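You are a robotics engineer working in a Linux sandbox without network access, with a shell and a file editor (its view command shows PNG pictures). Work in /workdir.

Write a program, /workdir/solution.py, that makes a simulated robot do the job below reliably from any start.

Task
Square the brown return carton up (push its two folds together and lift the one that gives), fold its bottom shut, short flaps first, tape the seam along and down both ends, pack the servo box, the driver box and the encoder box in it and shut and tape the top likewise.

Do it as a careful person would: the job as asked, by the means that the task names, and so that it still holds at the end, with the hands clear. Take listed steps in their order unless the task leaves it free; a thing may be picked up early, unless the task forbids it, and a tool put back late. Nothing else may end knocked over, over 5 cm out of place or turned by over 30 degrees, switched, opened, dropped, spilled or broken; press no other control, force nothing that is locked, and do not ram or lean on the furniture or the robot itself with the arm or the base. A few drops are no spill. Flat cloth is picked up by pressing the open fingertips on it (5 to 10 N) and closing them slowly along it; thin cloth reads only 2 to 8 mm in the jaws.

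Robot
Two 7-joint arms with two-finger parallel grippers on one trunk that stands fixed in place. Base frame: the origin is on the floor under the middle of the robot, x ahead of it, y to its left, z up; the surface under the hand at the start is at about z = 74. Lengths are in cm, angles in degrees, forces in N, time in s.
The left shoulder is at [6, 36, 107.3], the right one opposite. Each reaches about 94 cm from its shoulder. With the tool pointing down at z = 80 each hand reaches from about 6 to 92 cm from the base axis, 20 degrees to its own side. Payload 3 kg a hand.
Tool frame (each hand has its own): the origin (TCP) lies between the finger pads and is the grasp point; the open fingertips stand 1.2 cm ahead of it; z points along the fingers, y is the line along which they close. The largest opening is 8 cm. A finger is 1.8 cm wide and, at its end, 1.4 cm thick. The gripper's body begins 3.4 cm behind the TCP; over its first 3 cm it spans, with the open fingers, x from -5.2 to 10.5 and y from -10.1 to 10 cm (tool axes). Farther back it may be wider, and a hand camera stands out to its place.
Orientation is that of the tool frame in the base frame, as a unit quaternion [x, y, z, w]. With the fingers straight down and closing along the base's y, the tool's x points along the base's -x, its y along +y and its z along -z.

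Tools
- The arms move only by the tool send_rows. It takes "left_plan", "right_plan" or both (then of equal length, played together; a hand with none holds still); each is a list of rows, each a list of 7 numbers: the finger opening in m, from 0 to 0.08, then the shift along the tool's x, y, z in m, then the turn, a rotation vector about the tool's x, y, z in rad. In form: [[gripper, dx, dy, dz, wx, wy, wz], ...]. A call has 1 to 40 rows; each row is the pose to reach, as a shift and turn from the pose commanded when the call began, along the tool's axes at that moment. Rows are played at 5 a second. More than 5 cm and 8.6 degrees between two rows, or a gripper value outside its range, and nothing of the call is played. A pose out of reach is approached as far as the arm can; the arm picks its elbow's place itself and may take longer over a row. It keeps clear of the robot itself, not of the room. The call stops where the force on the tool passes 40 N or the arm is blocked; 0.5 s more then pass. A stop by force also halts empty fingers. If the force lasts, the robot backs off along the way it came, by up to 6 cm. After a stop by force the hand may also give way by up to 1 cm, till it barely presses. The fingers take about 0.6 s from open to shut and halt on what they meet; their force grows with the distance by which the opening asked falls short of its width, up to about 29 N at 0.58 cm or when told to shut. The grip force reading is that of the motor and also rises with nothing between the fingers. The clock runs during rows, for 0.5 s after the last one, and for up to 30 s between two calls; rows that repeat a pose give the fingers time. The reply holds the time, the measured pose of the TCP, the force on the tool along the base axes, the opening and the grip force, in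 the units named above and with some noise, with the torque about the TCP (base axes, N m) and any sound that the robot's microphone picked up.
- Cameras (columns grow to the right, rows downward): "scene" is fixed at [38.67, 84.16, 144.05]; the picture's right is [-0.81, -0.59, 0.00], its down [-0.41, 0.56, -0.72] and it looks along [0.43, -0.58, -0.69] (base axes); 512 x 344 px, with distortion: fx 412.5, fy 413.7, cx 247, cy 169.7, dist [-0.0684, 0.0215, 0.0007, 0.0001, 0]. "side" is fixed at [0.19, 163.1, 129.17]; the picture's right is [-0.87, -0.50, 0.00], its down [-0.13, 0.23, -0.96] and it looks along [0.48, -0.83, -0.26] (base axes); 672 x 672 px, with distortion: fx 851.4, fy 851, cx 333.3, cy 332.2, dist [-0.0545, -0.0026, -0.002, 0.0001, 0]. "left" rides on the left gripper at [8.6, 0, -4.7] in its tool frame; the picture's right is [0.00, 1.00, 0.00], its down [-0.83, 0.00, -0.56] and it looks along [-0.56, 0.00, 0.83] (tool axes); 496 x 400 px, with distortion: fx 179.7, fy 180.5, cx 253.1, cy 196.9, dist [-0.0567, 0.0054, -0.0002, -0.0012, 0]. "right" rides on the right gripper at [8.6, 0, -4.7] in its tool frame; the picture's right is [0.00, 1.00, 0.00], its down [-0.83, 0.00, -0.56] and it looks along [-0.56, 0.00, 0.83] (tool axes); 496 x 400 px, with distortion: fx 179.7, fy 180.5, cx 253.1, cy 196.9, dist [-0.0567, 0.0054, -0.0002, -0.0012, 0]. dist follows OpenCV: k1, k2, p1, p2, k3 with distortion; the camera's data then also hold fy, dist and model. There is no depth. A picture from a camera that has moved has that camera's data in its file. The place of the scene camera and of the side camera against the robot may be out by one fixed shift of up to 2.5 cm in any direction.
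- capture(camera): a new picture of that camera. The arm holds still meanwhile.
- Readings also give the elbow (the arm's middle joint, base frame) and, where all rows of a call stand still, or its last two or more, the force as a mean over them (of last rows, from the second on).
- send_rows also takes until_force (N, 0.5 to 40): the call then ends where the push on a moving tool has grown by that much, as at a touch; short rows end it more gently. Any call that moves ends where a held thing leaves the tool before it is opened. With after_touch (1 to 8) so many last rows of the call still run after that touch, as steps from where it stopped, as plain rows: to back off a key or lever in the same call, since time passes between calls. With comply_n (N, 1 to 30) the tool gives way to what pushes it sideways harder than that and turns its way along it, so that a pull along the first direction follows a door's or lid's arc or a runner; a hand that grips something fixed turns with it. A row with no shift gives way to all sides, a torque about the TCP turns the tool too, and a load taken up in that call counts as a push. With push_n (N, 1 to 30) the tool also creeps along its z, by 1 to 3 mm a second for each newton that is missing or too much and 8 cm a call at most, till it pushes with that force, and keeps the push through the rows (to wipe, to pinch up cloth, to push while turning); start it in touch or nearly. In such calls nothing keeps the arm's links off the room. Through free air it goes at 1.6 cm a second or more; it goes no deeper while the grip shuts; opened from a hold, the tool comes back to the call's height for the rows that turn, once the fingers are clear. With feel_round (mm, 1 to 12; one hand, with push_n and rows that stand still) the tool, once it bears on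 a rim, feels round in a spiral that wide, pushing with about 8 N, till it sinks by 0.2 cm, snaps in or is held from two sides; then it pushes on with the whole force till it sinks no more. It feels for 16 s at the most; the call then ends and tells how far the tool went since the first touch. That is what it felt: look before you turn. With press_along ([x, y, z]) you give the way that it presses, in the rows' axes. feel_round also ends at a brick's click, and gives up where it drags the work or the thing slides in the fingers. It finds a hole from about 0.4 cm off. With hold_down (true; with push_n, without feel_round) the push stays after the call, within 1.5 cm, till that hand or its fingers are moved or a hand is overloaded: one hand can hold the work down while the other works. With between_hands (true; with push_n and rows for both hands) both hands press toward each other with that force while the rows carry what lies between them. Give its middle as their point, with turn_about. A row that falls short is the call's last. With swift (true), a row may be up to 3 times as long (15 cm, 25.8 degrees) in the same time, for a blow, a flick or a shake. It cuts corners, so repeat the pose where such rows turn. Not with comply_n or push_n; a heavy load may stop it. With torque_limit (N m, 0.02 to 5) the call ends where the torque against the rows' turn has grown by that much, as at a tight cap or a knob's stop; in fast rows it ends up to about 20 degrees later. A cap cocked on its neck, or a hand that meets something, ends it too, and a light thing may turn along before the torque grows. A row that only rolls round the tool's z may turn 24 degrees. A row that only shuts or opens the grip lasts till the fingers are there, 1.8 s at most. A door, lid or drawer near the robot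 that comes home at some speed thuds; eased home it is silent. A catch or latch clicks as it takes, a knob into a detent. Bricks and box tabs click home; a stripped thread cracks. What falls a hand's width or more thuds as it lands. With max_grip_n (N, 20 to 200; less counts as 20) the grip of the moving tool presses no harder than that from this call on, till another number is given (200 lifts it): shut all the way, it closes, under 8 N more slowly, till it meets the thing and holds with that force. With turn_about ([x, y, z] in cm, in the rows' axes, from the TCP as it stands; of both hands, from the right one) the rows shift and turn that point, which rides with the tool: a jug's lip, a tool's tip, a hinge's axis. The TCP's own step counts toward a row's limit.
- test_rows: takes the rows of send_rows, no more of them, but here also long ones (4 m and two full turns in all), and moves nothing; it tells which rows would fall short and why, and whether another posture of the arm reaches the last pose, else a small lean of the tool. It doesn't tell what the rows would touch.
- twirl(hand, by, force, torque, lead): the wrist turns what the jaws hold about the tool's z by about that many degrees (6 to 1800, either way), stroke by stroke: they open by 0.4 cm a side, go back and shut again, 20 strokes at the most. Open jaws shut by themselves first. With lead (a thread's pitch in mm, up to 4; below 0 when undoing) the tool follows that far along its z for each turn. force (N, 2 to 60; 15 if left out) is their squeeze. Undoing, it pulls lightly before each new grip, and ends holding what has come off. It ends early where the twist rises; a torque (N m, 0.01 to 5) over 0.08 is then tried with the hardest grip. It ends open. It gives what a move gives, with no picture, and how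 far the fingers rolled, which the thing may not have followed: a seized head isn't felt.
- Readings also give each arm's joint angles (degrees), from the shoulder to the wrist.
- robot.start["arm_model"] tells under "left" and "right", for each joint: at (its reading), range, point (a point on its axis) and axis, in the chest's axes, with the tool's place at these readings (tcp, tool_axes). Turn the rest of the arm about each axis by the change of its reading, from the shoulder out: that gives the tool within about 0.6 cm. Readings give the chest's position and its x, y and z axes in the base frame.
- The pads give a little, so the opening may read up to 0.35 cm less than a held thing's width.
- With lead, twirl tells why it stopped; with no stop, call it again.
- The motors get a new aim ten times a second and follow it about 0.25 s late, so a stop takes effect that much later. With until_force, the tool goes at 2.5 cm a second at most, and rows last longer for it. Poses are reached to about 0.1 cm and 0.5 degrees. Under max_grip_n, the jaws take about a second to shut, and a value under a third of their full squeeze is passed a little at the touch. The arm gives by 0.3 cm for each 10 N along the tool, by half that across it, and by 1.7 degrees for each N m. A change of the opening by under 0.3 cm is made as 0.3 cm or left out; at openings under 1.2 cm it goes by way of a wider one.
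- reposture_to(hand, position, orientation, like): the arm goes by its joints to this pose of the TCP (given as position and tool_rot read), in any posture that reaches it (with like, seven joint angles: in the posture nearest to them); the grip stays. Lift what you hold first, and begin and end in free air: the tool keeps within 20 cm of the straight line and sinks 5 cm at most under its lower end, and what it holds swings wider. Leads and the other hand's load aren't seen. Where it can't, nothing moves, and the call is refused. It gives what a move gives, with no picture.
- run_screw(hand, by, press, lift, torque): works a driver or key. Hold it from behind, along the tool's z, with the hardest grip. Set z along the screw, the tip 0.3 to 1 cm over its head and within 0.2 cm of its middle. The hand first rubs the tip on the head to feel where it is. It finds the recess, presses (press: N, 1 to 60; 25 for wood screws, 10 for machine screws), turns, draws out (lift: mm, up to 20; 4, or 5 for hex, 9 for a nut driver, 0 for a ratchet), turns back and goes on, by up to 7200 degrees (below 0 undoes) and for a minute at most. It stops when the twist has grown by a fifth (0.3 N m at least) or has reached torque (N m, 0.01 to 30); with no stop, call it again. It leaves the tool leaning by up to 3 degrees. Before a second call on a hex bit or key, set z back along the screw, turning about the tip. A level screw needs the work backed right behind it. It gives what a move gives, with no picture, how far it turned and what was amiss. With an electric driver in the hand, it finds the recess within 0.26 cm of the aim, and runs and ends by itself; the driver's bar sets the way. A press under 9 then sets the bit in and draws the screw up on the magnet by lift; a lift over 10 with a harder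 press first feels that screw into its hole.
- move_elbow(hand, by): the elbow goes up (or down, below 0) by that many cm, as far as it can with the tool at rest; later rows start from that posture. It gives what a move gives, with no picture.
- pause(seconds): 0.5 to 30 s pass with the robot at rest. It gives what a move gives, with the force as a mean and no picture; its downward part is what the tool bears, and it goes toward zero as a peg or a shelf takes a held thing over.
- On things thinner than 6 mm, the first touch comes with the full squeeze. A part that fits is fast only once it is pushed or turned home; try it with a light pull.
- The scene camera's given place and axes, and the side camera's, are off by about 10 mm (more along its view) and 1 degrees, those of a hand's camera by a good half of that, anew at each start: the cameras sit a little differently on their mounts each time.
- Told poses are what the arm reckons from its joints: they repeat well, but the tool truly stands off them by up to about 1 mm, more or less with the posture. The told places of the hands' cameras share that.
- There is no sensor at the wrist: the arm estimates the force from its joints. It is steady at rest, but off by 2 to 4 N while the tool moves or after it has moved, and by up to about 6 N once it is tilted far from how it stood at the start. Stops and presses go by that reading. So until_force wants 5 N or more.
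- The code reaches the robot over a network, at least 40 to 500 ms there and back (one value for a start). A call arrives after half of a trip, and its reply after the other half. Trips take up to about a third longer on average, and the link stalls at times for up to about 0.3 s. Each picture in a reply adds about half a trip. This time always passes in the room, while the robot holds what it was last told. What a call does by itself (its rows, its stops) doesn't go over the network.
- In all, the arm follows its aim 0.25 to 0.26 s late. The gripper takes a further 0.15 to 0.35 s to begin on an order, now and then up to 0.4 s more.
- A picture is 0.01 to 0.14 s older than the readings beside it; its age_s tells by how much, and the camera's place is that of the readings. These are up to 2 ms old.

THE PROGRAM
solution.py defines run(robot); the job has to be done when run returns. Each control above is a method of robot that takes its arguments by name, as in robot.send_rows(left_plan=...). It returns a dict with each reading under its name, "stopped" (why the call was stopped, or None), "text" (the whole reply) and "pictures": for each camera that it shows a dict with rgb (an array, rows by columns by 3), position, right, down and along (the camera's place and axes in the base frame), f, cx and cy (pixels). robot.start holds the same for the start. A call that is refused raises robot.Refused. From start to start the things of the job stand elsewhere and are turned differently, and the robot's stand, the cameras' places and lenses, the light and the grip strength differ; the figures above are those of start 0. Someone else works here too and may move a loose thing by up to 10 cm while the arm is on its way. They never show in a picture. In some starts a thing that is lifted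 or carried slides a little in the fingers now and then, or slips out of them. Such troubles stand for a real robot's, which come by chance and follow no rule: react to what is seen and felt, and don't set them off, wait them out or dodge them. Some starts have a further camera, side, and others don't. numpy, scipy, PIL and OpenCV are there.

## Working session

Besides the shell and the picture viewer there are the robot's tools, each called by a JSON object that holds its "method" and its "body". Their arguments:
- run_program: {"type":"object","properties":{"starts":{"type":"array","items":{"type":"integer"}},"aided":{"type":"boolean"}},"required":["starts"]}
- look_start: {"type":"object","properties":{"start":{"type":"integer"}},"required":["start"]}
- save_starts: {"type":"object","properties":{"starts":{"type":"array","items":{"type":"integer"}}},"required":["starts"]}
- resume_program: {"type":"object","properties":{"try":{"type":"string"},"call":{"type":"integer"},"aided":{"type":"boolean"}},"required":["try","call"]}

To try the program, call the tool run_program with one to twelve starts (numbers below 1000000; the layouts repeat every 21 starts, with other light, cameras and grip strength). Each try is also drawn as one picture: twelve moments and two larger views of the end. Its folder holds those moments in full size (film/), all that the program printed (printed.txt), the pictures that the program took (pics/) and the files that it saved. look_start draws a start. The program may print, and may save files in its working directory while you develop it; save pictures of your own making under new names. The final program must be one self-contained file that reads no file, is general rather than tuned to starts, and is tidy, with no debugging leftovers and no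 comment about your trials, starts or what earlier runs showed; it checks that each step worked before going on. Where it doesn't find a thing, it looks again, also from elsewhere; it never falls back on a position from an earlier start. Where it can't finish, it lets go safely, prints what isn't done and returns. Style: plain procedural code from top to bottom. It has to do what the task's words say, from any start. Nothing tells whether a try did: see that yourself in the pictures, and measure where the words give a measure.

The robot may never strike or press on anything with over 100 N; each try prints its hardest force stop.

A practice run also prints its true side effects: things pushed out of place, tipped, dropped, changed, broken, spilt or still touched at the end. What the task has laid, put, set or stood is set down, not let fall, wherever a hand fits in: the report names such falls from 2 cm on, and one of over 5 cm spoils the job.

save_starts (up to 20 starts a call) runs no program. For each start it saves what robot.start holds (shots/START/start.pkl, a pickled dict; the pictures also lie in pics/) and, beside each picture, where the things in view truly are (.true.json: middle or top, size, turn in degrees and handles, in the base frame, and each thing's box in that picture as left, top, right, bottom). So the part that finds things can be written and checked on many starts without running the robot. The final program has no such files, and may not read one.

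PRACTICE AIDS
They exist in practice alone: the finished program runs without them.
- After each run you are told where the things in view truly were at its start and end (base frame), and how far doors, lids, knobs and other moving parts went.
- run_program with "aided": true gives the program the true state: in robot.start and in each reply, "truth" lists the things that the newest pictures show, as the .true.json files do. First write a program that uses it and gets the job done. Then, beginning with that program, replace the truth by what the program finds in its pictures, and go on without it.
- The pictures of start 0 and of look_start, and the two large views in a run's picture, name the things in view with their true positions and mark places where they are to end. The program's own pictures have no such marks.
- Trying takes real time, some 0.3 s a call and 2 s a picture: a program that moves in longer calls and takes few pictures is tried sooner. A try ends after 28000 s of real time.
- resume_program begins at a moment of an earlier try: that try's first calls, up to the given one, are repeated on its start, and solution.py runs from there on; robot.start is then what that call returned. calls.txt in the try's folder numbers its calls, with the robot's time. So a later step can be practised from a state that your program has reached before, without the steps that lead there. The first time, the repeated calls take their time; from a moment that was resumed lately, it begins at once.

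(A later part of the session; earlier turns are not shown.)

View /workdir/view/a.png

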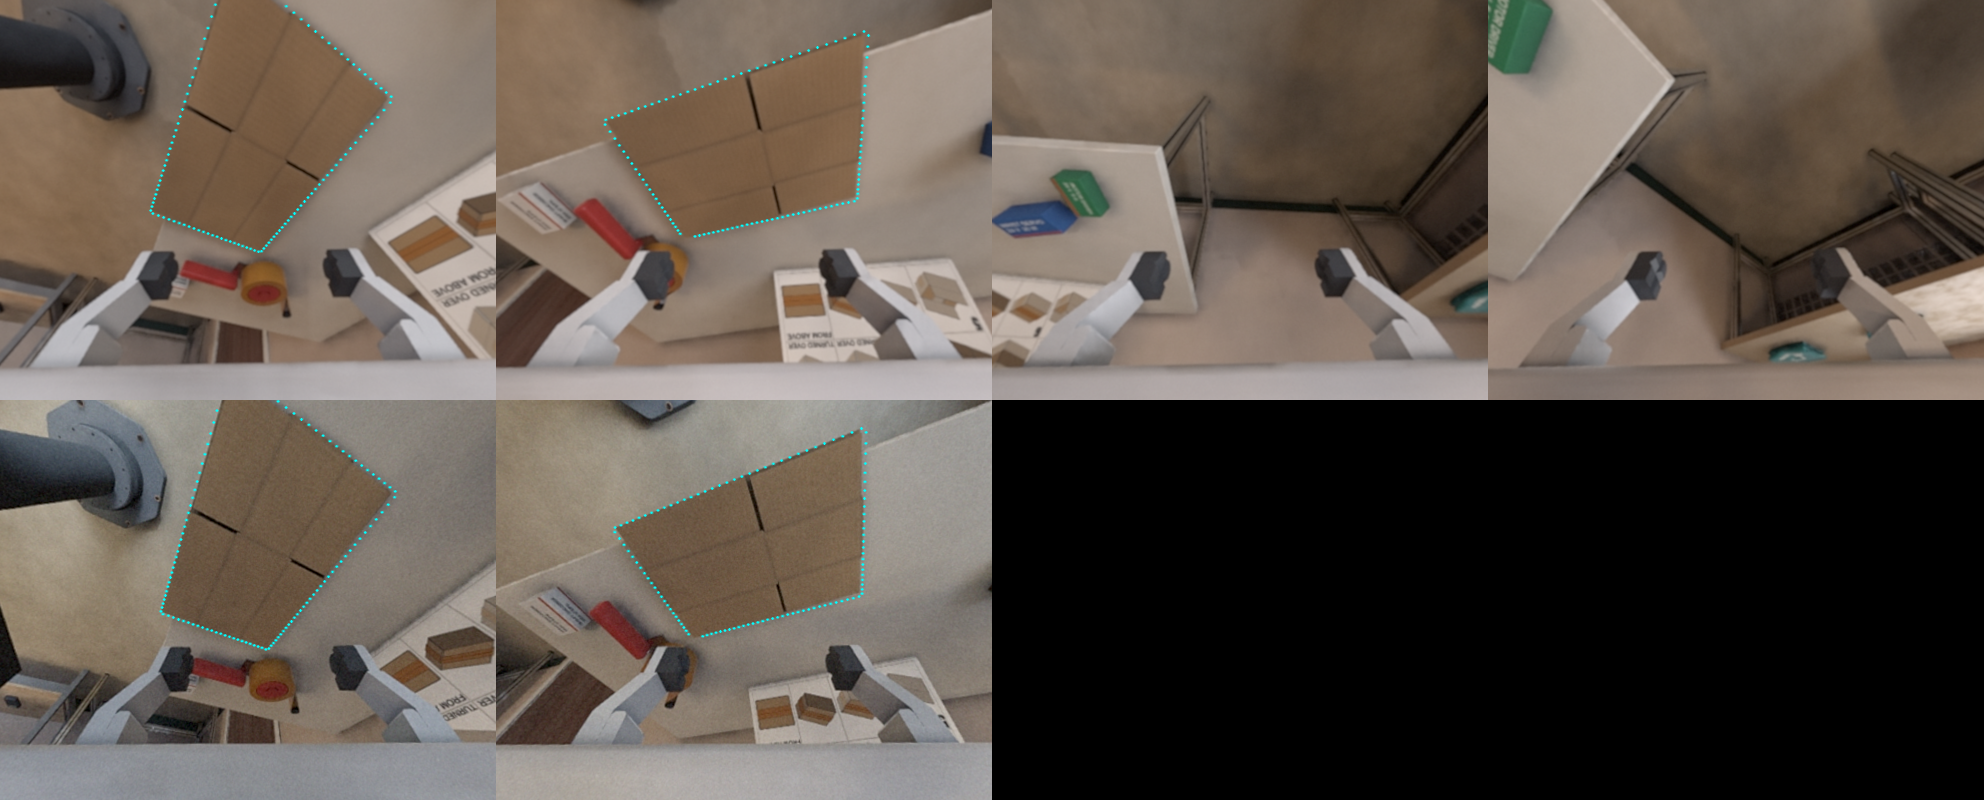

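```bash
cd /workdir && wc -l src/*.py dev/*.py && cat src/a_base.py
```

```text
   233 src/a_base.py
   102 src/b_look.py
   114 src/b_model.py
   240 src/b_things.py
   615 src/c_job.py
    94 dev/aid.py
    28 dev/cam.py
    16 dev/drv.py
    19 dev/e1.py
    10 dev/e10.py
     6 dev/e11.py
    18 dev/e12.py
    18 dev/e13.py
    12 dev/e14.py
    14 dev/e15.py
    17 dev/e16.py
    23 dev/e17.py
    25 dev/e18.py
     8 dev/e19.py
    26 dev/e2.py
    25 dev/e20.py
     7 dev/e21.py
     9 dev/e22.py
    18 dev/e23.py
    24 dev/e3.py
    43 dev/e4.py
    14 dev/e5.py
    33 dev/e6.py
    50 dev/e7.py
    33 dev/e8.py
    43 dev/e9.py
    61 dev/kin.py
   161 dev/lib0.py
     9 dev/lk.py
     5 dev/off.py
    23 dev/plotlay.py
    20 dev/r1.py
    23 dev/r2.py
    29 dev/r3.py
    26 dev/s1.py
    14 dev/t.py
    11 dev/t2.py
    16 dev/v.py
    27 dev/vis.py
  2362 total
"""Squares up the return carton, tapes its bottom, packs the three boxes and tapes its top.

Lengths are in cm, angles in degrees, forces in N; places are in the base frame.
A pose is a pair: the place of the TCP and the matrix of the tool's axes.
"""
import itertools
import math
from functools import partial
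from types import SimpleNamespace

import cv2
import numpy as np
from scipy.ndimage import map_coordinates, maximum_filter
from scipy.optimize import least_squares
from scipy.spatial.transform import Rotation

X, Y, Z = np.eye(3)
HANDS = ('left', 'right')
SIDE = {'left': 1, 'right': -1}
SHOULDER = {'left': np.array([6.0, 36.0, 107.3]), 'right': np.array([6.0, -36.0, 107.3])}
REST = {'left': np.array([58.0, 46.0, 106.0]), 'right': np.array([56.0, -18.0, 106.0])}
DOWN = np.diag([-1.0, 1.0, -1.0])
TIP = 1.2                # the fingertips stand this far ahead of the TCP
FINGER_WIDTH, FINGER_THICKNESS = 1.8, 1.4
TABLE = 74.0
SITE_Y = 18.0            # both hands reach the work here

# The carton: hinge to hinge, and the thickness of its board.
LENGTH, WIDTH, WALL, FLAP, BOARD = 20.0, 14.0, 9.1, 7.15, 0.37
# Height of the long flaps' hinges; those of the short flaps lie one board lower.
RIM = {'bottom': TABLE + 16.2, 'top': TABLE + 9.3}
FLOOR = TABLE + 0.8
BOXES = {'servo box': (10.5, 5.2, 4.2), 'driver box': (8.5, 4.6, 3.0), 'encoder box': (8.0, 5.0, 3.4)}

now = SimpleNamespace(robot=None, readings={}, pose={}, opening={}, heard=[], held={}, mount={}, seen={},
                      edge=None, site=None, carton=None, gun_home=None)


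class Trouble(Exception):
    """A step did not work."""


# ------------------------------------------------------------------ geometry

def sin(degrees):
    return math.sin(math.radians(degrees))


def cos(degrees):
    return math.cos(math.radians(degrees))


def unit(vector):
    return np.asarray(vector, float) / np.linalg.norm(vector)


def turned(axis, degrees):
    return Rotation.from_rotvec(unit(axis) * math.radians(degrees)).as_matrix()


def heading(yaw):
    return np.array([cos(yaw), sin(yaw), 0.0])


def yaw_of(vector):
    return math.degrees(math.atan2(vector[1], vector[0]))


def wrapped(angle, period=360.0):
    return (angle + period / 2) % period - period / 2


def at_height(point, height):
    return np.array([point[0], point[1], height], float)


def tool_axes(fingers, camera_side):
    z = unit(fingers)
    x = unit(camera_side - z * (camera_side @ z))
    return np.column_stack([x, np.cross(z, x), z])


def leaning(wrist_side, lean, camera_side):
    """Tool axes with the fingers down and the wrist leaning over toward wrist_side."""
    return tool_axes(-Z * cos(lean) - wrist_side * sin(lean), camera_side)


def tips_at(point, axes):
    return point - TIP * axes[:, 2], axes


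def shifted(pose, shift):
    return pose[0] + shift, pose[1]


def lean_and_spin(hand, pose, wrist=-45.0):
    """Splits the tool's turn into a lean and a spin about the vertical, with the last joint near that angle."""
    turn = Rotation.from_matrix(pose[1] @ DOWN)
    _, _, z, w = turn.as_quat()
    near = yaw_of(pose[0] - SHOULDER[hand]) + wrist * SIDE[hand]
    spin = near + wrapped(2 * math.degrees(math.atan2(z, w)) - near)
    return (turn * Rotation.from_rotvec(-Z * math.radians(spin))).as_rotvec(), spin


def within_reach(hand, pose):
    place, axes = pose
    flange = place - 21.0 * axes[:, 2] - SHOULDER[hand]
    along = flange @ axes[:, 2]
    aside = np.linalg.norm(flange - along * axes[:, 2])
    wrist = SIDE[hand] * (lean_and_spin(hand, pose)[1] - yaw_of(flange))
    return math.hypot(aside - 8.8, along) < 69.5 and -198 < wrist < 108


# ------------------------------------------------------------------ motion

def take(reply):
    """Keeps the readings and the sounds of a reply."""
    now.readings.update(reply)
    for line in reply['text'].splitlines():
        if line.startswith('heard:'):
            now.heard += [sound.strip() for sound in line[6:].split(',')]
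    return reply


def measured(hand):
    return (np.array(now.readings[hand + '_position'], float),
            Rotation.from_quat(now.readings[hand + '_tool_rot']).as_matrix())


def force(hand):
    return np.array(now.readings[hand + '_force'], float)


def corners(hand, poses):
    """Place, lean and spin, as one vector, of the present pose and of each of the given ones."""
    lean, spin = lean_and_spin(hand, now.pose[hand], now.readings[hand + '_joint angles'][6])
    vectors = [np.r_[now.pose[hand][0], lean, spin]]
    for pose in poses:
        lean, within_range = lean_and_spin(hand, pose)
        change = wrapped(within_range - spin)
        spin = spin + change if abs(change) < 30 else within_range
        vectors.append(np.r_[pose[0], lean, spin])
    return np.array(vectors)


def follow(step=4.0, turn=8.0, until_force=None, **waypoints):
    """Moves the named hands together through their lists of poses; tells whether a touch ended it."""
    ways = {hand: corners(hand, poses) for hand, poses in waypoints.items()}
    legs = np.diff(list(ways.values()), axis=1)
    turns = np.degrees(np.linalg.norm(legs[..., 3:6], axis=2)) + abs(legs[..., 6])
    counts = np.maximum(np.linalg.norm(legs[..., :3], axis=2) / step, turns / turn).max(axis=0)
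    counts = np.maximum(1, np.ceil(counts - 1e-6)).astype(int)
    paths = {}
    for hand, way in ways.items():
        rows = np.vstack([np.linspace(way[i], way[i + 1], count + 1)[1:] for i, count in enumerate(counts)])
        paths[hand] = [(row[:3], Rotation.from_rotvec(row[3:6]).as_matrix() @ turned(Z, row[6]) @ DOWN) for row in rows]
    options = {'until_force': until_force} if until_force else {}
    for first in range(0, counts.sum(), 40):
        plans = {}
        for hand, path in paths.items():
            place, axes = now.pose[hand]
            plans[hand + '_plan'] = [
                [now.opening[hand] / 100, *map(float, axes.T @ (pose[0] - place) / 100),
                 *map(float, Rotation.from_matrix(axes.T @ pose[1]).as_rotvec())] for pose in path[first:first + 40]]
            now.pose[hand] = path[first:first + 40][-1]
        stopped = take(now.robot.send_rows(**plans, **options))['stopped']
        short = [hand for hand in paths if np.linalg.norm(measured(hand)[0] - now.pose[hand][0]) > 2.0]
        if stopped or short:
            now.pose.update({hand: measured(hand) for hand in paths})
            if until_force and stopped:
                return True
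            raise Trouble(stopped or 'the %s hand fell short of its place' % short[0])
    return False


def move(hand, *poses, **options):
    return follow(**{hand: poses}, **options)


def move_both(*pairs, **options):
    follow(left=[pair[0] for pair in pairs], right=[pair[1] for pair in pairs], **options)


def both_shifted(pair, shift):
    return [shifted(pose, shift) for pose in pair]


def set_jaws(hand, opening, max_grip=200):
    now.opening[hand] = opening
    take(now.robot.send_rows(**{hand + '_plan': [[opening / 100, 0, 0, 0, 0, 0, 0]] * 2}, max_grip_n=max_grip))
    return now.readings[hand + '_opening']


def over_the_top(hand, pose, height):
    """Waypoints: straight up, across at that height or more, and down to the pose."""
    now.pose[hand] = measured(hand)
    return [(at_height(place, max(place[2], height)), axes) for place, axes in (now.pose[hand], pose)] + [pose]


def travel(hand, pose, height=102.0):
    move(hand, *over_the_top(hand, pose, height))


def travel_both(pair, height=102.0):
    follow(**{hand: over_the_top(hand, pose, height) for hand, pose in zip(HANDS, pair)})


def raise_elbow(hand):
    """Brings an elbow that has strayed to one side back over the arm."""
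    joints = now.readings[hand + '_joint angles']
    if abs(joints[2]) < 20:
        return
    bearing = yaw_of(now.pose[hand][0] - SHOULDER[hand])
    like = [bearing, 25.0, 0.0, 95.0, 0.0, 60.0, SIDE[hand] * (lean_and_spin(hand, now.pose[hand])[1] - bearing)]
    try:
        take(now.robot.reposture_to(hand=hand, position=now.pose[hand][0].tolist(), like=like,
                                    orientation=Rotation.from_matrix(now.pose[hand][1]).as_quat().tolist()))
    except now.robot.Refused:
        return
    now.pose[hand] = measured(hand)


def rest(hand):
    now.opening[hand] = 8.0
    travel(hand, (REST[hand], DOWN))
    raise_elbow(hand)


def rest_both():
    now.opening.update(left=8.0, right=8.0)
    travel_both([(REST[hand], DOWN) for hand in HANDS])
    for hand in HANDS:
        raise_elbow(hand)
```

```bash
cd /workdir && cat src/b_look.py src/b_model.py
```

```text
# ------------------------------------------------------------------ pictures

CAMERA = np.array([8.6, 0.0, -4.7])    # in the tool's frame
CAMERA_SLANT = 34.2
# Eye and target of the left and of the right camera. The views differ in heading and slant.
SURVEY = [
    (((50, 46, 111), (72, 46, 74)), ((50, -14, 111), (72, -10, 74))),
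    (((56, 70, 108), (76, 48, 74)), ((56, 8, 108), (76, -10, 74))),
    (((74, 72, 106), (76, 48, 74)), ((59, -14, 109), (65, -12, 74))),
    (((66, 38, 112), (72, 35, 74)), ((70, -26, 105), (75, 0, 74))),
    (((54, 24, 108), (74, 48, 74)), ((56, -30, 106), (76, -4, 74))),
    (((50, 38, 102), (88, 30, 78)), ((50, -6, 102), (88, 12, 78))),
]


def looking(eye, target):
    """The pose in which a hand's camera at eye shows the target a little above the picture's middle."""
    sight = np.subtract(target, eye, dtype=float)
    back = -unit(at_height(sight, 0.0))
    axes = leaning(back, math.degrees(math.acos(-unit(sight)[2])) + 8 - CAMERA_SLANT, back)
    return eye - axes @ CAMERA, axes


def picture(hand, shot):
    """A hand camera's picture without distortion, with its colours and edges worked out."""
    lens = np.array([[shot['f'], 0, shot['cx']], [0, shot['fy'], shot['cy']], [0, 0, 1]])
    rows, columns = shot['rgb'].shape[:2]
    maps = cv2.initUndistortRectifyMap(lens, np.array(shot['dist'], float), None, lens, (columns, rows), cv2.CV_32F)
    rgb = cv2.remap(np.asarray(shot['rgb'], np.float32), *maps, cv2.INTER_CUBIC, borderMode=cv2.BORDER_REPLICATE)
    y, x = np.mgrid[:rows, :columns]
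    x, y = abs(x - shot['cx']) / shot['f'], (y - shot['cy']) / shot['fy']
    clear = (y < np.where(x < 0.25, 0.62, 0.22)).astype(np.float32)    # the fingers and the hand hide the rest
    clear[[0, -1]] = clear[:, [0, -1]] = 0
    light = cv2.GaussianBlur(np.maximum(rgb, 0), (0, 0), 0.7) + 10
    channels = np.float32([[1 / 3, 1, 0], [1 / 3, -1, 1], [1 / 3, 0, -1]])    # grey, red - green, green - blue
    slope = (cv2.Sobel(light, -1, 1, 0) + 1j * cv2.Sobel(light, -1, 0, 1)) / (8 * cv2.GaussianBlur(light, (0, 0), 3))
    slope = slope @ (channels * np.float32([1, 2.5, 2.5]))
    view = SimpleNamespace(hand=hand, lens=lens, rgb=rgb, clear=clear, colour=np.log(light) @ channels,
                           told_eye=np.array(shot['position'], float),
                           told_axes=np.column_stack([shot['right'], shot['down'], shot['along']]))
    # Edges as complex numbers of twice their normal's angle: their strength, and that levelled off at 1.
    view.edges = (slope ** 2).sum(axis=2) * clear
    view.lines = view.edges / ((abs(slope) ** 2).sum(axis=2) + 0.025 ** 2)
    mount_camera(view, now.mount[hand])
    return view


def mount_camera(view, mount):
    """Corrects the camera's told place by a shift and a turn, both in its own axes."""
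    view.eye = view.told_eye + view.told_axes @ mount[:3]
    view.axes = view.told_axes @ Rotation.from_rotvec(np.radians(mount[3:])).as_matrix()


def photo(hand):
    return picture(hand, take(now.robot.capture(camera=hand))['pictures'][hand])


def pixels(view, points):
    """Where points show in a picture, as complex numbers: column and row."""
    seen = (points - view.eye) @ (view.lens @ view.axes.T).T
    return (seen[..., 0] + 1j * seen[..., 1]) / np.maximum(seen[..., 2], 1.0)


def values_at(image, spots):
    rows, columns = image.shape[:2]
    return image[np.clip(spots.imag + 0.5, 0, rows - 1).astype(int), np.clip(spots.real + 0.5, 0, columns - 1).astype(int)]


def calibrate(views):
    """Finds how one camera truly sits on its hand, from marks that pairs of its views share."""
    sift = cv2.SIFT_create(nfeatures=1500, contrastThreshold=0.012, enable_precise_upscale=True)
    marks = []
    for view in views:
        grey = cv2.normalize(np.sqrt(np.maximum(view.rgb.mean(axis=2), 0)), None, 0, 255, cv2.NORM_MINMAX, cv2.CV_8U)
        spots, looks = sift.detectAndCompute(grey, view.clear.astype(np.uint8))
        rays = np.array([(*spot.pt, 1.0) for spot in spots]) @ np.linalg.inv(view.lens).T
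        marks.append((rays / np.linalg.norm(rays, axis=1)[:, None], looks))
    pairs = []
    for i, j in itertools.combinations(range(len(views)), 2):
        matches = [(best.queryIdx, best.trainIdx) for best, second in cv2.BFMatcher().knnMatch(marks[i][1], marks[j][1], 2)
                   if best.distance < 0.8 * second.distance]
        first, second = np.array(matches, int).reshape(-1, 2).T
        pairs.append((views[i], marks[i][0][first], views[j], marks[j][0][second]))

    def misses(mount):
        """How far the two rays to each mark pass each other, in pixels."""
        for view in views:
            mount_camera(view, mount)
        errors = []
        for one, rays, other, other_rays in pairs:
            base, a, b = unit(other.eye - one.eye), rays @ one.axes.T, other_rays @ other.axes.T
            errors.append(np.cross(a, b) @ base * one.lens[0, 0] / np.sqrt(2.0001 - (a @ base) ** 2 - (b @ base) ** 2))
        return np.concatenate(errors)

    mount = np.zeros(6)
    for scale in (3.0, 1.0, 0.3):
        mount = least_squares(lambda mount: np.r_[misses(mount), 0.3 * mount], mount, loss='cauchy', f_scale=scale).x
    if np.sum(abs(misses(mount)) < 0.6) < 60 or abs(mount).max() > 3:
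        raise Trouble('the camera on the %s hand could not be calibrated' % views[0].hand)
    now.mount[views[0].hand] = mount


# ------------------------------------------------------------------ fitting shapes to pictures
# A shape is a function that gives blocks in a thing's own frame, each a corner and three edges.
# A fit is a vector: x, y and yaw of that frame, then the arguments of the shape.

def block(x, y, z):
    """An upright block between those pairs of limits."""
    return np.vstack([[x[0], y[0], z[0]], np.diag([x[1] - x[0], y[1] - y[0], z[1] - z[0]])])


def placed(shape, fit):
    blocks = np.array(shape(*fit[3:]), float) @ turned(Z, fit[2]).T
    blocks[:, 0, :2] += fit[:2]
    return blocks


def outline(view, blocks, spacing):
    """Marks along the edges that the view shows: their blocks, their places in them and their edges' axes."""
    inverse = np.linalg.inv(blocks[:, 1:])
    eyes = np.einsum('bi,bij->bj', view.eye - blocks[:, 0], inverse)
    sizes = np.linalg.norm(blocks[:, 1:], axis=2)
    marks = []
    for number, axis, first, second in itertools.product(range(len(blocks)), range(3), (0, 1), (0, 1)):
        others = [(axis + 1) % 3, (axis + 2) % 3]
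        facing = sum((eyes[number, other] - side) * (side - 0.5) > 0 for other, side in zip(others, (first, second)))
        if sizes[number, axis] > 0.8 and (facing == 1 or facing == 2 and sizes[number].min() > 1):
            count = math.ceil(sizes[number, axis] / spacing)
            marks += [(number, axis, *np.roll([(k + 0.5) / count, first, second], axis)) for k in range(count)]
    marks = np.array(marks)
    points = on_blocks(blocks, marks)[0]
    starts = np.einsum('mbi,bij->mbj', points[:, None] - blocks[:, 0], inverse)
    inset = np.minimum(0.05 / sizes, 0.49)
    crossings = (np.array([inset, 1 - inset])[:, None] - starts) / (eyes - starts + 1e-9)
    hidden = np.maximum(crossings.min(axis=0).max(axis=2), 0) < np.minimum(crossings.max(axis=0).min(axis=2), 1)
    return marks[~hidden.any(axis=1) & (values_at(view.clear, pixels(view, points)) > 0)]


def on_blocks(blocks, marks):
    """The places of the marks and the directions of their edges."""
    numbers, axes = marks[:, :2].astype(int).T
    edges = blocks[numbers, 1 + axes]
    return (blocks[numbers, 0] + np.einsum('mi,mij->mj', marks[:, 2:], blocks[numbers, 1:]),
            edges / np.linalg.norm(edges, axis=1)[:, None])


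def normals_at(view, points, directions):
    """The normals of edges in the picture, and the pixels to a cm along them."""
    ahead = (pixels(view, points + 0.1 * directions) - pixels(view, points)) * 10
    return 1j * ahead / (abs(ahead) + 1e-9), abs(ahead)


def support(views, shape, fit):
    """How well the pictures' edges agree with the shape's, from about 0 for chance to 1."""
    blocks, agreement, length = placed(shape, fit), 0.0, 1e-9
    for view in views:
        points, directions = on_blocks(blocks, outline(view, blocks, 0.7))
        normals, scale = normals_at(view, points, directions)
        agreement += scale @ (values_at(view.lines, pixels(view, points)) / normals ** 2).real
        length += scale.sum()
    return agreement / length


def settle(views, shape, fit, spread):
    """Pulls a fit onto the nearest edges in the pictures; spread tells how far each of its numbers may stray."""
    start = fit = np.array(fit, float)
    for reach in (5.0, 3.5, 2.5, 2.0):
        blocks, aims = placed(shape, fit), []
        offsets = np.arange(-reach, reach + 0.1, 0.5)
        for view in views:
            marks = outline(view, blocks, 0.6)
            points, directions = on_blocks(blocks, marks)
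            normals, scale = normals_at(view, points, directions)
            across = pixels(view, points)[:, None] + normals[:, None] * offsets
            edges = map_coordinates(view.edges, [across.imag, across.real], order=1)
            profile = np.sqrt(np.maximum((edges / normals[:, None] ** 2).real, 0))
            before, peak, after = profile[:, :-2], profile[:, 1:-1], profile[:, 2:]
            merit = (peak > before) * (peak >= after) * peak / (peak + 0.05) * np.exp(-(offsets[1:-1] / reach) ** 2)
            best = np.arange(len(marks)), merit.argmax(axis=1)
            nudge = 0.25 * (after - before)[best] / np.maximum((2 * peak - before - after)[best], 1e-9)
            aims.append((view, marks, across[:, 1:-1][best] + np.clip(nudge, -0.3, 0.3) * normals, normals,
                         merit[best] ** 2 * scale / 5))

        def errors(fit):
            blocks = placed(shape, fit)
            misses = [((pixels(view, on_blocks(blocks, marks)[0]) - spots) / normals).real / (0.25 * reach)
                      for view, marks, spots, normals, _ in aims]
            return np.concatenate([np.sqrt(aim[4] * np.log1p(miss ** 2)) * np.sign(miss)
                                   for aim, miss in zip(aims, misses)] + [(fit - start) / spread])

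        fit = least_squares(errors, fit, x_scale=spread, max_nfev=12).x
    return fit


def search(views, shape, guess, reach, turns, keep=4):
    """The likeliest fits within reach of the guess in x and y, turned by one of those angles from it."""
    xs, ys = (np.arange(-extent, extent + 0.1, 0.6) for extent in np.broadcast_to(reach, 2))
    shifts = np.stack(np.meshgrid(xs, ys, [0.0], indexing='ij'), axis=-1).astype(np.float32)
    scores = np.zeros((len(turns), len(xs), len(ys)))
    for view in views:
        lines = cv2.GaussianBlur(view.lines.real, (0, 0), 1.5) + 1j * cv2.GaussianBlur(view.lines.imag, (0, 0), 1.5)
        for score, turn in zip(scores, turns):
            blocks = placed(shape, np.r_[guess[:2], guess[2] + turn, guess[3:]])
            points, directions = on_blocks(blocks, outline(view, blocks, 2.0))
            normals, scale = normals_at(view, points, directions)
            score += (values_at(lines, pixels(view, shifts + points)) @ (scale / normals ** 2)).real
    peaks = np.argwhere(scores == maximum_filter(scores, 5))
    peaks = peaks[np.argsort(-scores[tuple(peaks.T)])[:keep]]
    return [np.r_[guess[0] + xs[i], guess[1] + ys[j], guess[2] + turns[k], guess[3:]] for k, i, j in peaks]


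def best_fit(views, shape, guesses, spread):
    fits = [settle(views, shape, guess, spread) for guess in guesses]
    return max(((support(views, shape, fit), fit) for fit in fits), key=lambda pair: pair[0])
```

```bash
cd /workdir && cat src/b_things.py
```

```text
# ------------------------------------------------------------------ finding the things

GUN, FLAT = 'tape gun', 'flat carton'
# How far the left, right, far and near flap are folded in.
UNFOLDED, FOLDED, SHUT, SPREAD = (0, 0, 0, 0), (88, 88, 38, 38), (90, 90, 90, 90), (-65, -65, -52, -52)
GUN_HUB = np.array([3.7, 0.92, TABLE + 5.35])
DEPTH = WALL / 2 + FLAP    # from the middle of the walls to the tips of unfolded flaps
TOPS = {**{name: size[2] for name, size in BOXES.items()}, GUN: 5.35, FLAT: 0.9}


def ring(centre, radius):
    points = [centre + radius * heading(angle) for angle in np.linspace(0, 360, 17)]
    return [np.array([a, b - a, 0.02 * unit(a - centre), 0.02 * Z]) for a, b in zip(points, points[1:])]


def shape_of(name):
    if name == GUN:
        blocks = [block((-15.25, -2.5), (-2.82, -0.78), (TABLE + 1.75, TABLE + 4.05))]
        blocks += ring(GUN_HUB, 3.62) + ring(GUN_HUB, 5.35)
    else:
        length, width, height = BOXES.get(name, (LENGTH + WIDTH, 2 * DEPTH, 0.9))
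        blocks = [block((-length / 2, length / 2), (-width / 2, width / 2), (TABLE, TABLE + height))]
    return lambda: blocks


def thing_at(centre, yaw, **more):
    along = heading(yaw)
    return SimpleNamespace(centre=at_height(centre, 0.0), yaw=yaw, along=along, across=np.cross(along, Z), **more)


def colours_at(view, points):
    """The colours of those points, and NaN where the view does not show them."""
    spots = pixels(view, points)
    shown = (values_at(view.clear, spots) > 0) & ((points - view.eye) @ view.axes[:, 2] > 5)
    return np.where(shown[..., None], values_at(view.colour, spots), np.nan)


def from_above(views, height):
    """A grid over the table at that height, and its colours against the table's own."""
    xs, ys = np.arange(now.edge - 2, now.edge + 46, 0.5), np.arange(-45, 95, 0.5)
    grid = np.stack(np.meshgrid(xs, ys, [TABLE + height], indexing='ij'), axis=-1)[:, :, 0]
    total, count = np.zeros(grid.shape), np.full(grid.shape[:2], 0.05)
    for view in views:
        colours = colours_at(view, grid)
        shown = np.isfinite(colours[..., 0])
        table = colours[shown & (abs(grid[..., 0] - now.edge - 16) < 13) & (abs(grid[..., 1] - 30) < 52)]
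        if len(table) > 100:
            palest = table[np.argsort(table[:, 1] + table[:, 2])[len(table) // 20:len(table) // 3]]
            weight = shown * (30 / np.linalg.norm(grid - view.eye, axis=2)) ** 3
            total += weight[..., None] * np.nan_to_num(colours - np.median(palest, axis=0))
            count += weight
    return grid, total / count[..., None]


def patches(views, name):
    """Places on the table where that thing's colours show, the likeliest first."""
    def blurred(image, radius):
        return cv2.GaussianBlur(image, (0, 0), 2 * radius)

    grid, colours = from_above(views, TOPS[name])
    red, yellow = colours[..., 1], colours[..., 2]
    if name == 'servo box':
        score = blurred(np.clip(-2 * np.maximum(red, yellow), 0, 0.5), 2)
    elif name == 'driver box':
        score = blurred(np.clip(2 * np.minimum(-red, yellow + 0.05), 0, 0.5), 2)
    elif name == 'encoder box':    # white, with a red stripe
        ground = cv2.morphologyEx(red, cv2.MORPH_OPEN, np.ones((5, 5)))
        white = maximum_filter(np.hypot(ground, yellow), 5) < 0.22
        score = 20 * blurred(np.clip(red - ground - 0.04, 0, 0.2) * white, 1.5)
    elif name == GUN:
        score = blurred(np.clip(red - yellow, 0, 0.6), 3)
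    else:
        score = blurred(np.exp(-((red - 0.17) ** 2 + (yellow - 0.22) ** 2) / 0.12 ** 2), 7)
    peaks = np.argwhere((score == maximum_filter(score, 11)) & (score > 0.04))
    return [grid[i, j] for i, j in peaks[np.argsort(-score[tuple(peaks.T)])[:4]]]


def slit_darkness(views, flat):
    """How dark the slits between the flaps are where they should lie."""
    ends = np.r_[np.arange(5.5, 11, 0.5), -np.arange(5.5, 11, 0.5)]
    points = (at_height(flat.centre, TABLE + 1.3) + ends[:, None, None] * flat.across
              + ((WIDTH - LENGTH) / 2 + np.arange(-1.2, 1.3, 0.1))[:, None] * flat.along)
    greys = np.concatenate([colours_at(view, points)[..., 0] for view in views])
    greys = greys[np.isfinite(greys).all(axis=1)]
    return np.sum(np.median(greys, axis=1) - greys.min(axis=1))


def spot(views, name):
    """Where the views show that thing lying on the table, or None."""
    for place in patches(views, name):
        near = [view for view in views if np.isfinite(colours_at(view, place)[0])]
        near = sorted(near, key=lambda view: np.linalg.norm(view.eye - place))[:4]
        turns = np.arange(0, 360 if name == GUN else 180, 10 if name in BOXES else 5)
        guesses = search(near, shape_of(name), np.r_[place[:2], 0.0], 3.0 if name in BOXES else 6.0, turns, keep=3)
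        score, fit = best_fit(near, shape_of(name), guesses, [2, 2, 10])
        if score > 0.55:
            both_ways = [thing_at(fit, wrapped(fit[2] + turn), score=score) for turn in (0, 180)]
            now.seen[name] = max(both_ways, key=lambda flat: slit_darkness(near, flat)) if name == FLAT else both_ways[0]
            return now.seen[name]
    return None


def survey(shift=0.0):
    """Pictures of the whole table from both hands."""
    rest_both()
    views = []
    for pair in SURVEY:
        move_both([looking(np.add(eye, [0, shift, abs(shift)]), target) for eye, target in pair])
        views += [photo(hand) for hand in HANDS]
    rest_both()
    return views


def find_table():
    """Calibrates both cameras, finds the table's front edge and chooses the site of the work."""
    def edge():
        return [block((0, 0.02), (-35, 45), (TABLE - 0.02, TABLE))]

    views = survey()
    for hand in HANDS:
        calibrate([view for view in views if view.hand == hand])
    guesses = search(views, edge, np.array([55.0, SITE_Y, 0.0]), (11.4, 0), np.arange(-6, 7), keep=3)
    score, fit = best_fit(views, edge, guesses, [1, 0.01, 2])
    if score < 0.3:
        raise Trouble("the table's edge was not seen")
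    now.edge, now.site = fit[0], np.array([fit[0] + 9.5, SITE_Y, 0.0])
    for name in TOPS:
        spot(views, name)


def hand_for(place):
    return 'left' if place[1] > SITE_Y else 'right'


def look_down(hand, place, back, up, bearing=0.0):
    """A picture of that place from so far back toward the shoulder, or round from there, and so far up."""
    target = at_height(place, TABLE + 2)
    away = heading(yaw_of(target - SHOULDER[hand]) + bearing)
    poses = [looking(target - (back + more) * away + up * Z, target) for more in range(30)]
    now.opening[hand] = 8.0
    travel(hand, next((pose for pose in poses if within_reach(hand, pose)), poses[-1]))
    return photo(hand)


def find(name):
    """Looks closely at a thing where it was last seen, and over the whole table when it is not there."""
    back, up = (9, 18) if name in BOXES else (12, 25)
    for shift in (0, 0, 3, -3):
        if name in now.seen:
            expected = now.seen.pop(name).centre
            hand = {GUN: 'right', FLAT: 'left'}.get(name) or hand_for(expected)
            thing = spot([look_down(hand, expected, back, up, bearing) for bearing in (-45 * SIDE[hand], 0)], name)
            if thing and np.linalg.norm(thing.centre - expected) < 6:
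                return thing
        if name not in now.seen:
            spot(survey(shift), name)
    raise Trouble('the %s was not found' % name)


def hinges(carton, end, short):
    """The hinge's middle and the outward direction of the left hand's flap and of the right hand's."""
    out, half = (carton.along, LENGTH / 2) if short else (carton.across, WIDTH / 2)
    middle = at_height(carton.centre, RIM[end] - BOARD * short)
    return [(middle + half * out, out), (middle - half * out, -out)]


def carton_shape(state):
    """The carton lying on a long wall, open or with its far end shut, or standing with its bottom or top up."""
    half_x, half_y = LENGTH / 2 + BOARD, WIDTH / 2 + BOARD

    def lying(shear):
        body = block((-half_x, half_x), (-DEPTH if state == 'open' else -WALL / 2 - BOARD, DEPTH), (TABLE, TABLE + 2 * half_y))
        body[[0, 3], 0] += half_y * sin(shear) * np.array([-1, 2])
        return [body]

    def standing(shear, *folds):
        blocks = [block((-half_x, half_x), (-half_y, half_y), (TABLE, RIM[state]))]
        flaps = [flap for short in (True, False) for flap in hinges(thing_at(0 * X, 0), state, short)]
        for (hinge, out), fold, length in zip(flaps, folds, (WIDTH, WIDTH, LENGTH, LENGTH)):
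            side = np.cross(Z, out) * (length - 0.5)
            blocks.append([hinge - side / 2, side, FLAP * (Z * cos(fold) - out * sin(fold)),
                           BOARD * (out * cos(fold) + Z * sin(fold))])
        return np.array(blocks) @ np.array([X, Y + X * sin(shear), Z])

    return standing if state in RIM else lying


def fit_carton(views, state, expected, folds, reach):
    shape = carton_shape(state)
    spread = [2, 2, 10, 2] + [15] * 4 if state in RIM else [2, 2, 10, 8]
    guess = np.r_[expected.centre[:2], expected.yaw, 0.0, folds]
    guesses = search(views, shape, guess, reach, np.arange(-reach, reach + 1) * 4, keep=3)
    for guess in guesses:
        for i in range(4, len(guess)):
            options = [np.r_[guess[:i], fold, guess[i + 1:]] for fold in np.arange(-78, 100, 6)]
            guess[:] = max(options, key=lambda fit: support(views, shape, fit) - 4e-4 * abs(fit[i] - folds[i - 4]))
    score, fit = best_fit(views, shape, guesses, spread)
    return thing_at(fit, fit[2], shear=fit[3], folds=fit[4:], score=score, views=views, state=state)


def carton_views(state, centre, yaw, round_by=0.0):
    """Two pictures from opposite corners; the left hand takes both while the right holds the gun."""
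    top = RIM.get(state, TABLE + 11)
    target = at_height(centre, (TABLE + top) / 2 + 2)
    offsets = [(-17, 21), (-17, -21)] if yaw < 130 else [(-20, 15), (12, 21)]
    poses = [looking(at_height(centre, top + 22) + turned(Z, round_by) @ [*offset, 0], target) for offset in offsets]
    now.opening['left'] = 8.0
    if 'right' not in now.held:
        now.opening['right'] = 8.0
        travel_both(poses)
        return [photo(hand) for hand in HANDS]
    views = []
    for pose in poses[::-1]:
        travel('left', pose)
        views.append(photo('left'))
    return views


def find_carton(state, folds=(), centre=None, yaw=90.0):
    """Finds the carton in that state near that place, or else near the site, with how far its flaps are folded."""
    expected = thing_at(now.site if centre is None else centre, yaw)
    for round_by, reach in ((0, 5), (15, 12), (-15, 12)):
        carton = fit_carton(carton_views(state, expected.centre, yaw, round_by), state, expected, folds, reach)
        if carton.score > 0.45:
            return carton
    raise Trouble('the carton was not found as it should be')


def check_carton(*description):
    """Finds the carton after a step and keeps the result for the next."""
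    now.carton = find_carton(*description)
    return now.carton


def look_at_carton(*description):
    """The carton as the last check found it if nothing has touched it since, or else as it is found anew."""
    carton, now.carton = now.carton, None
    return carton or find_carton(*description)
```

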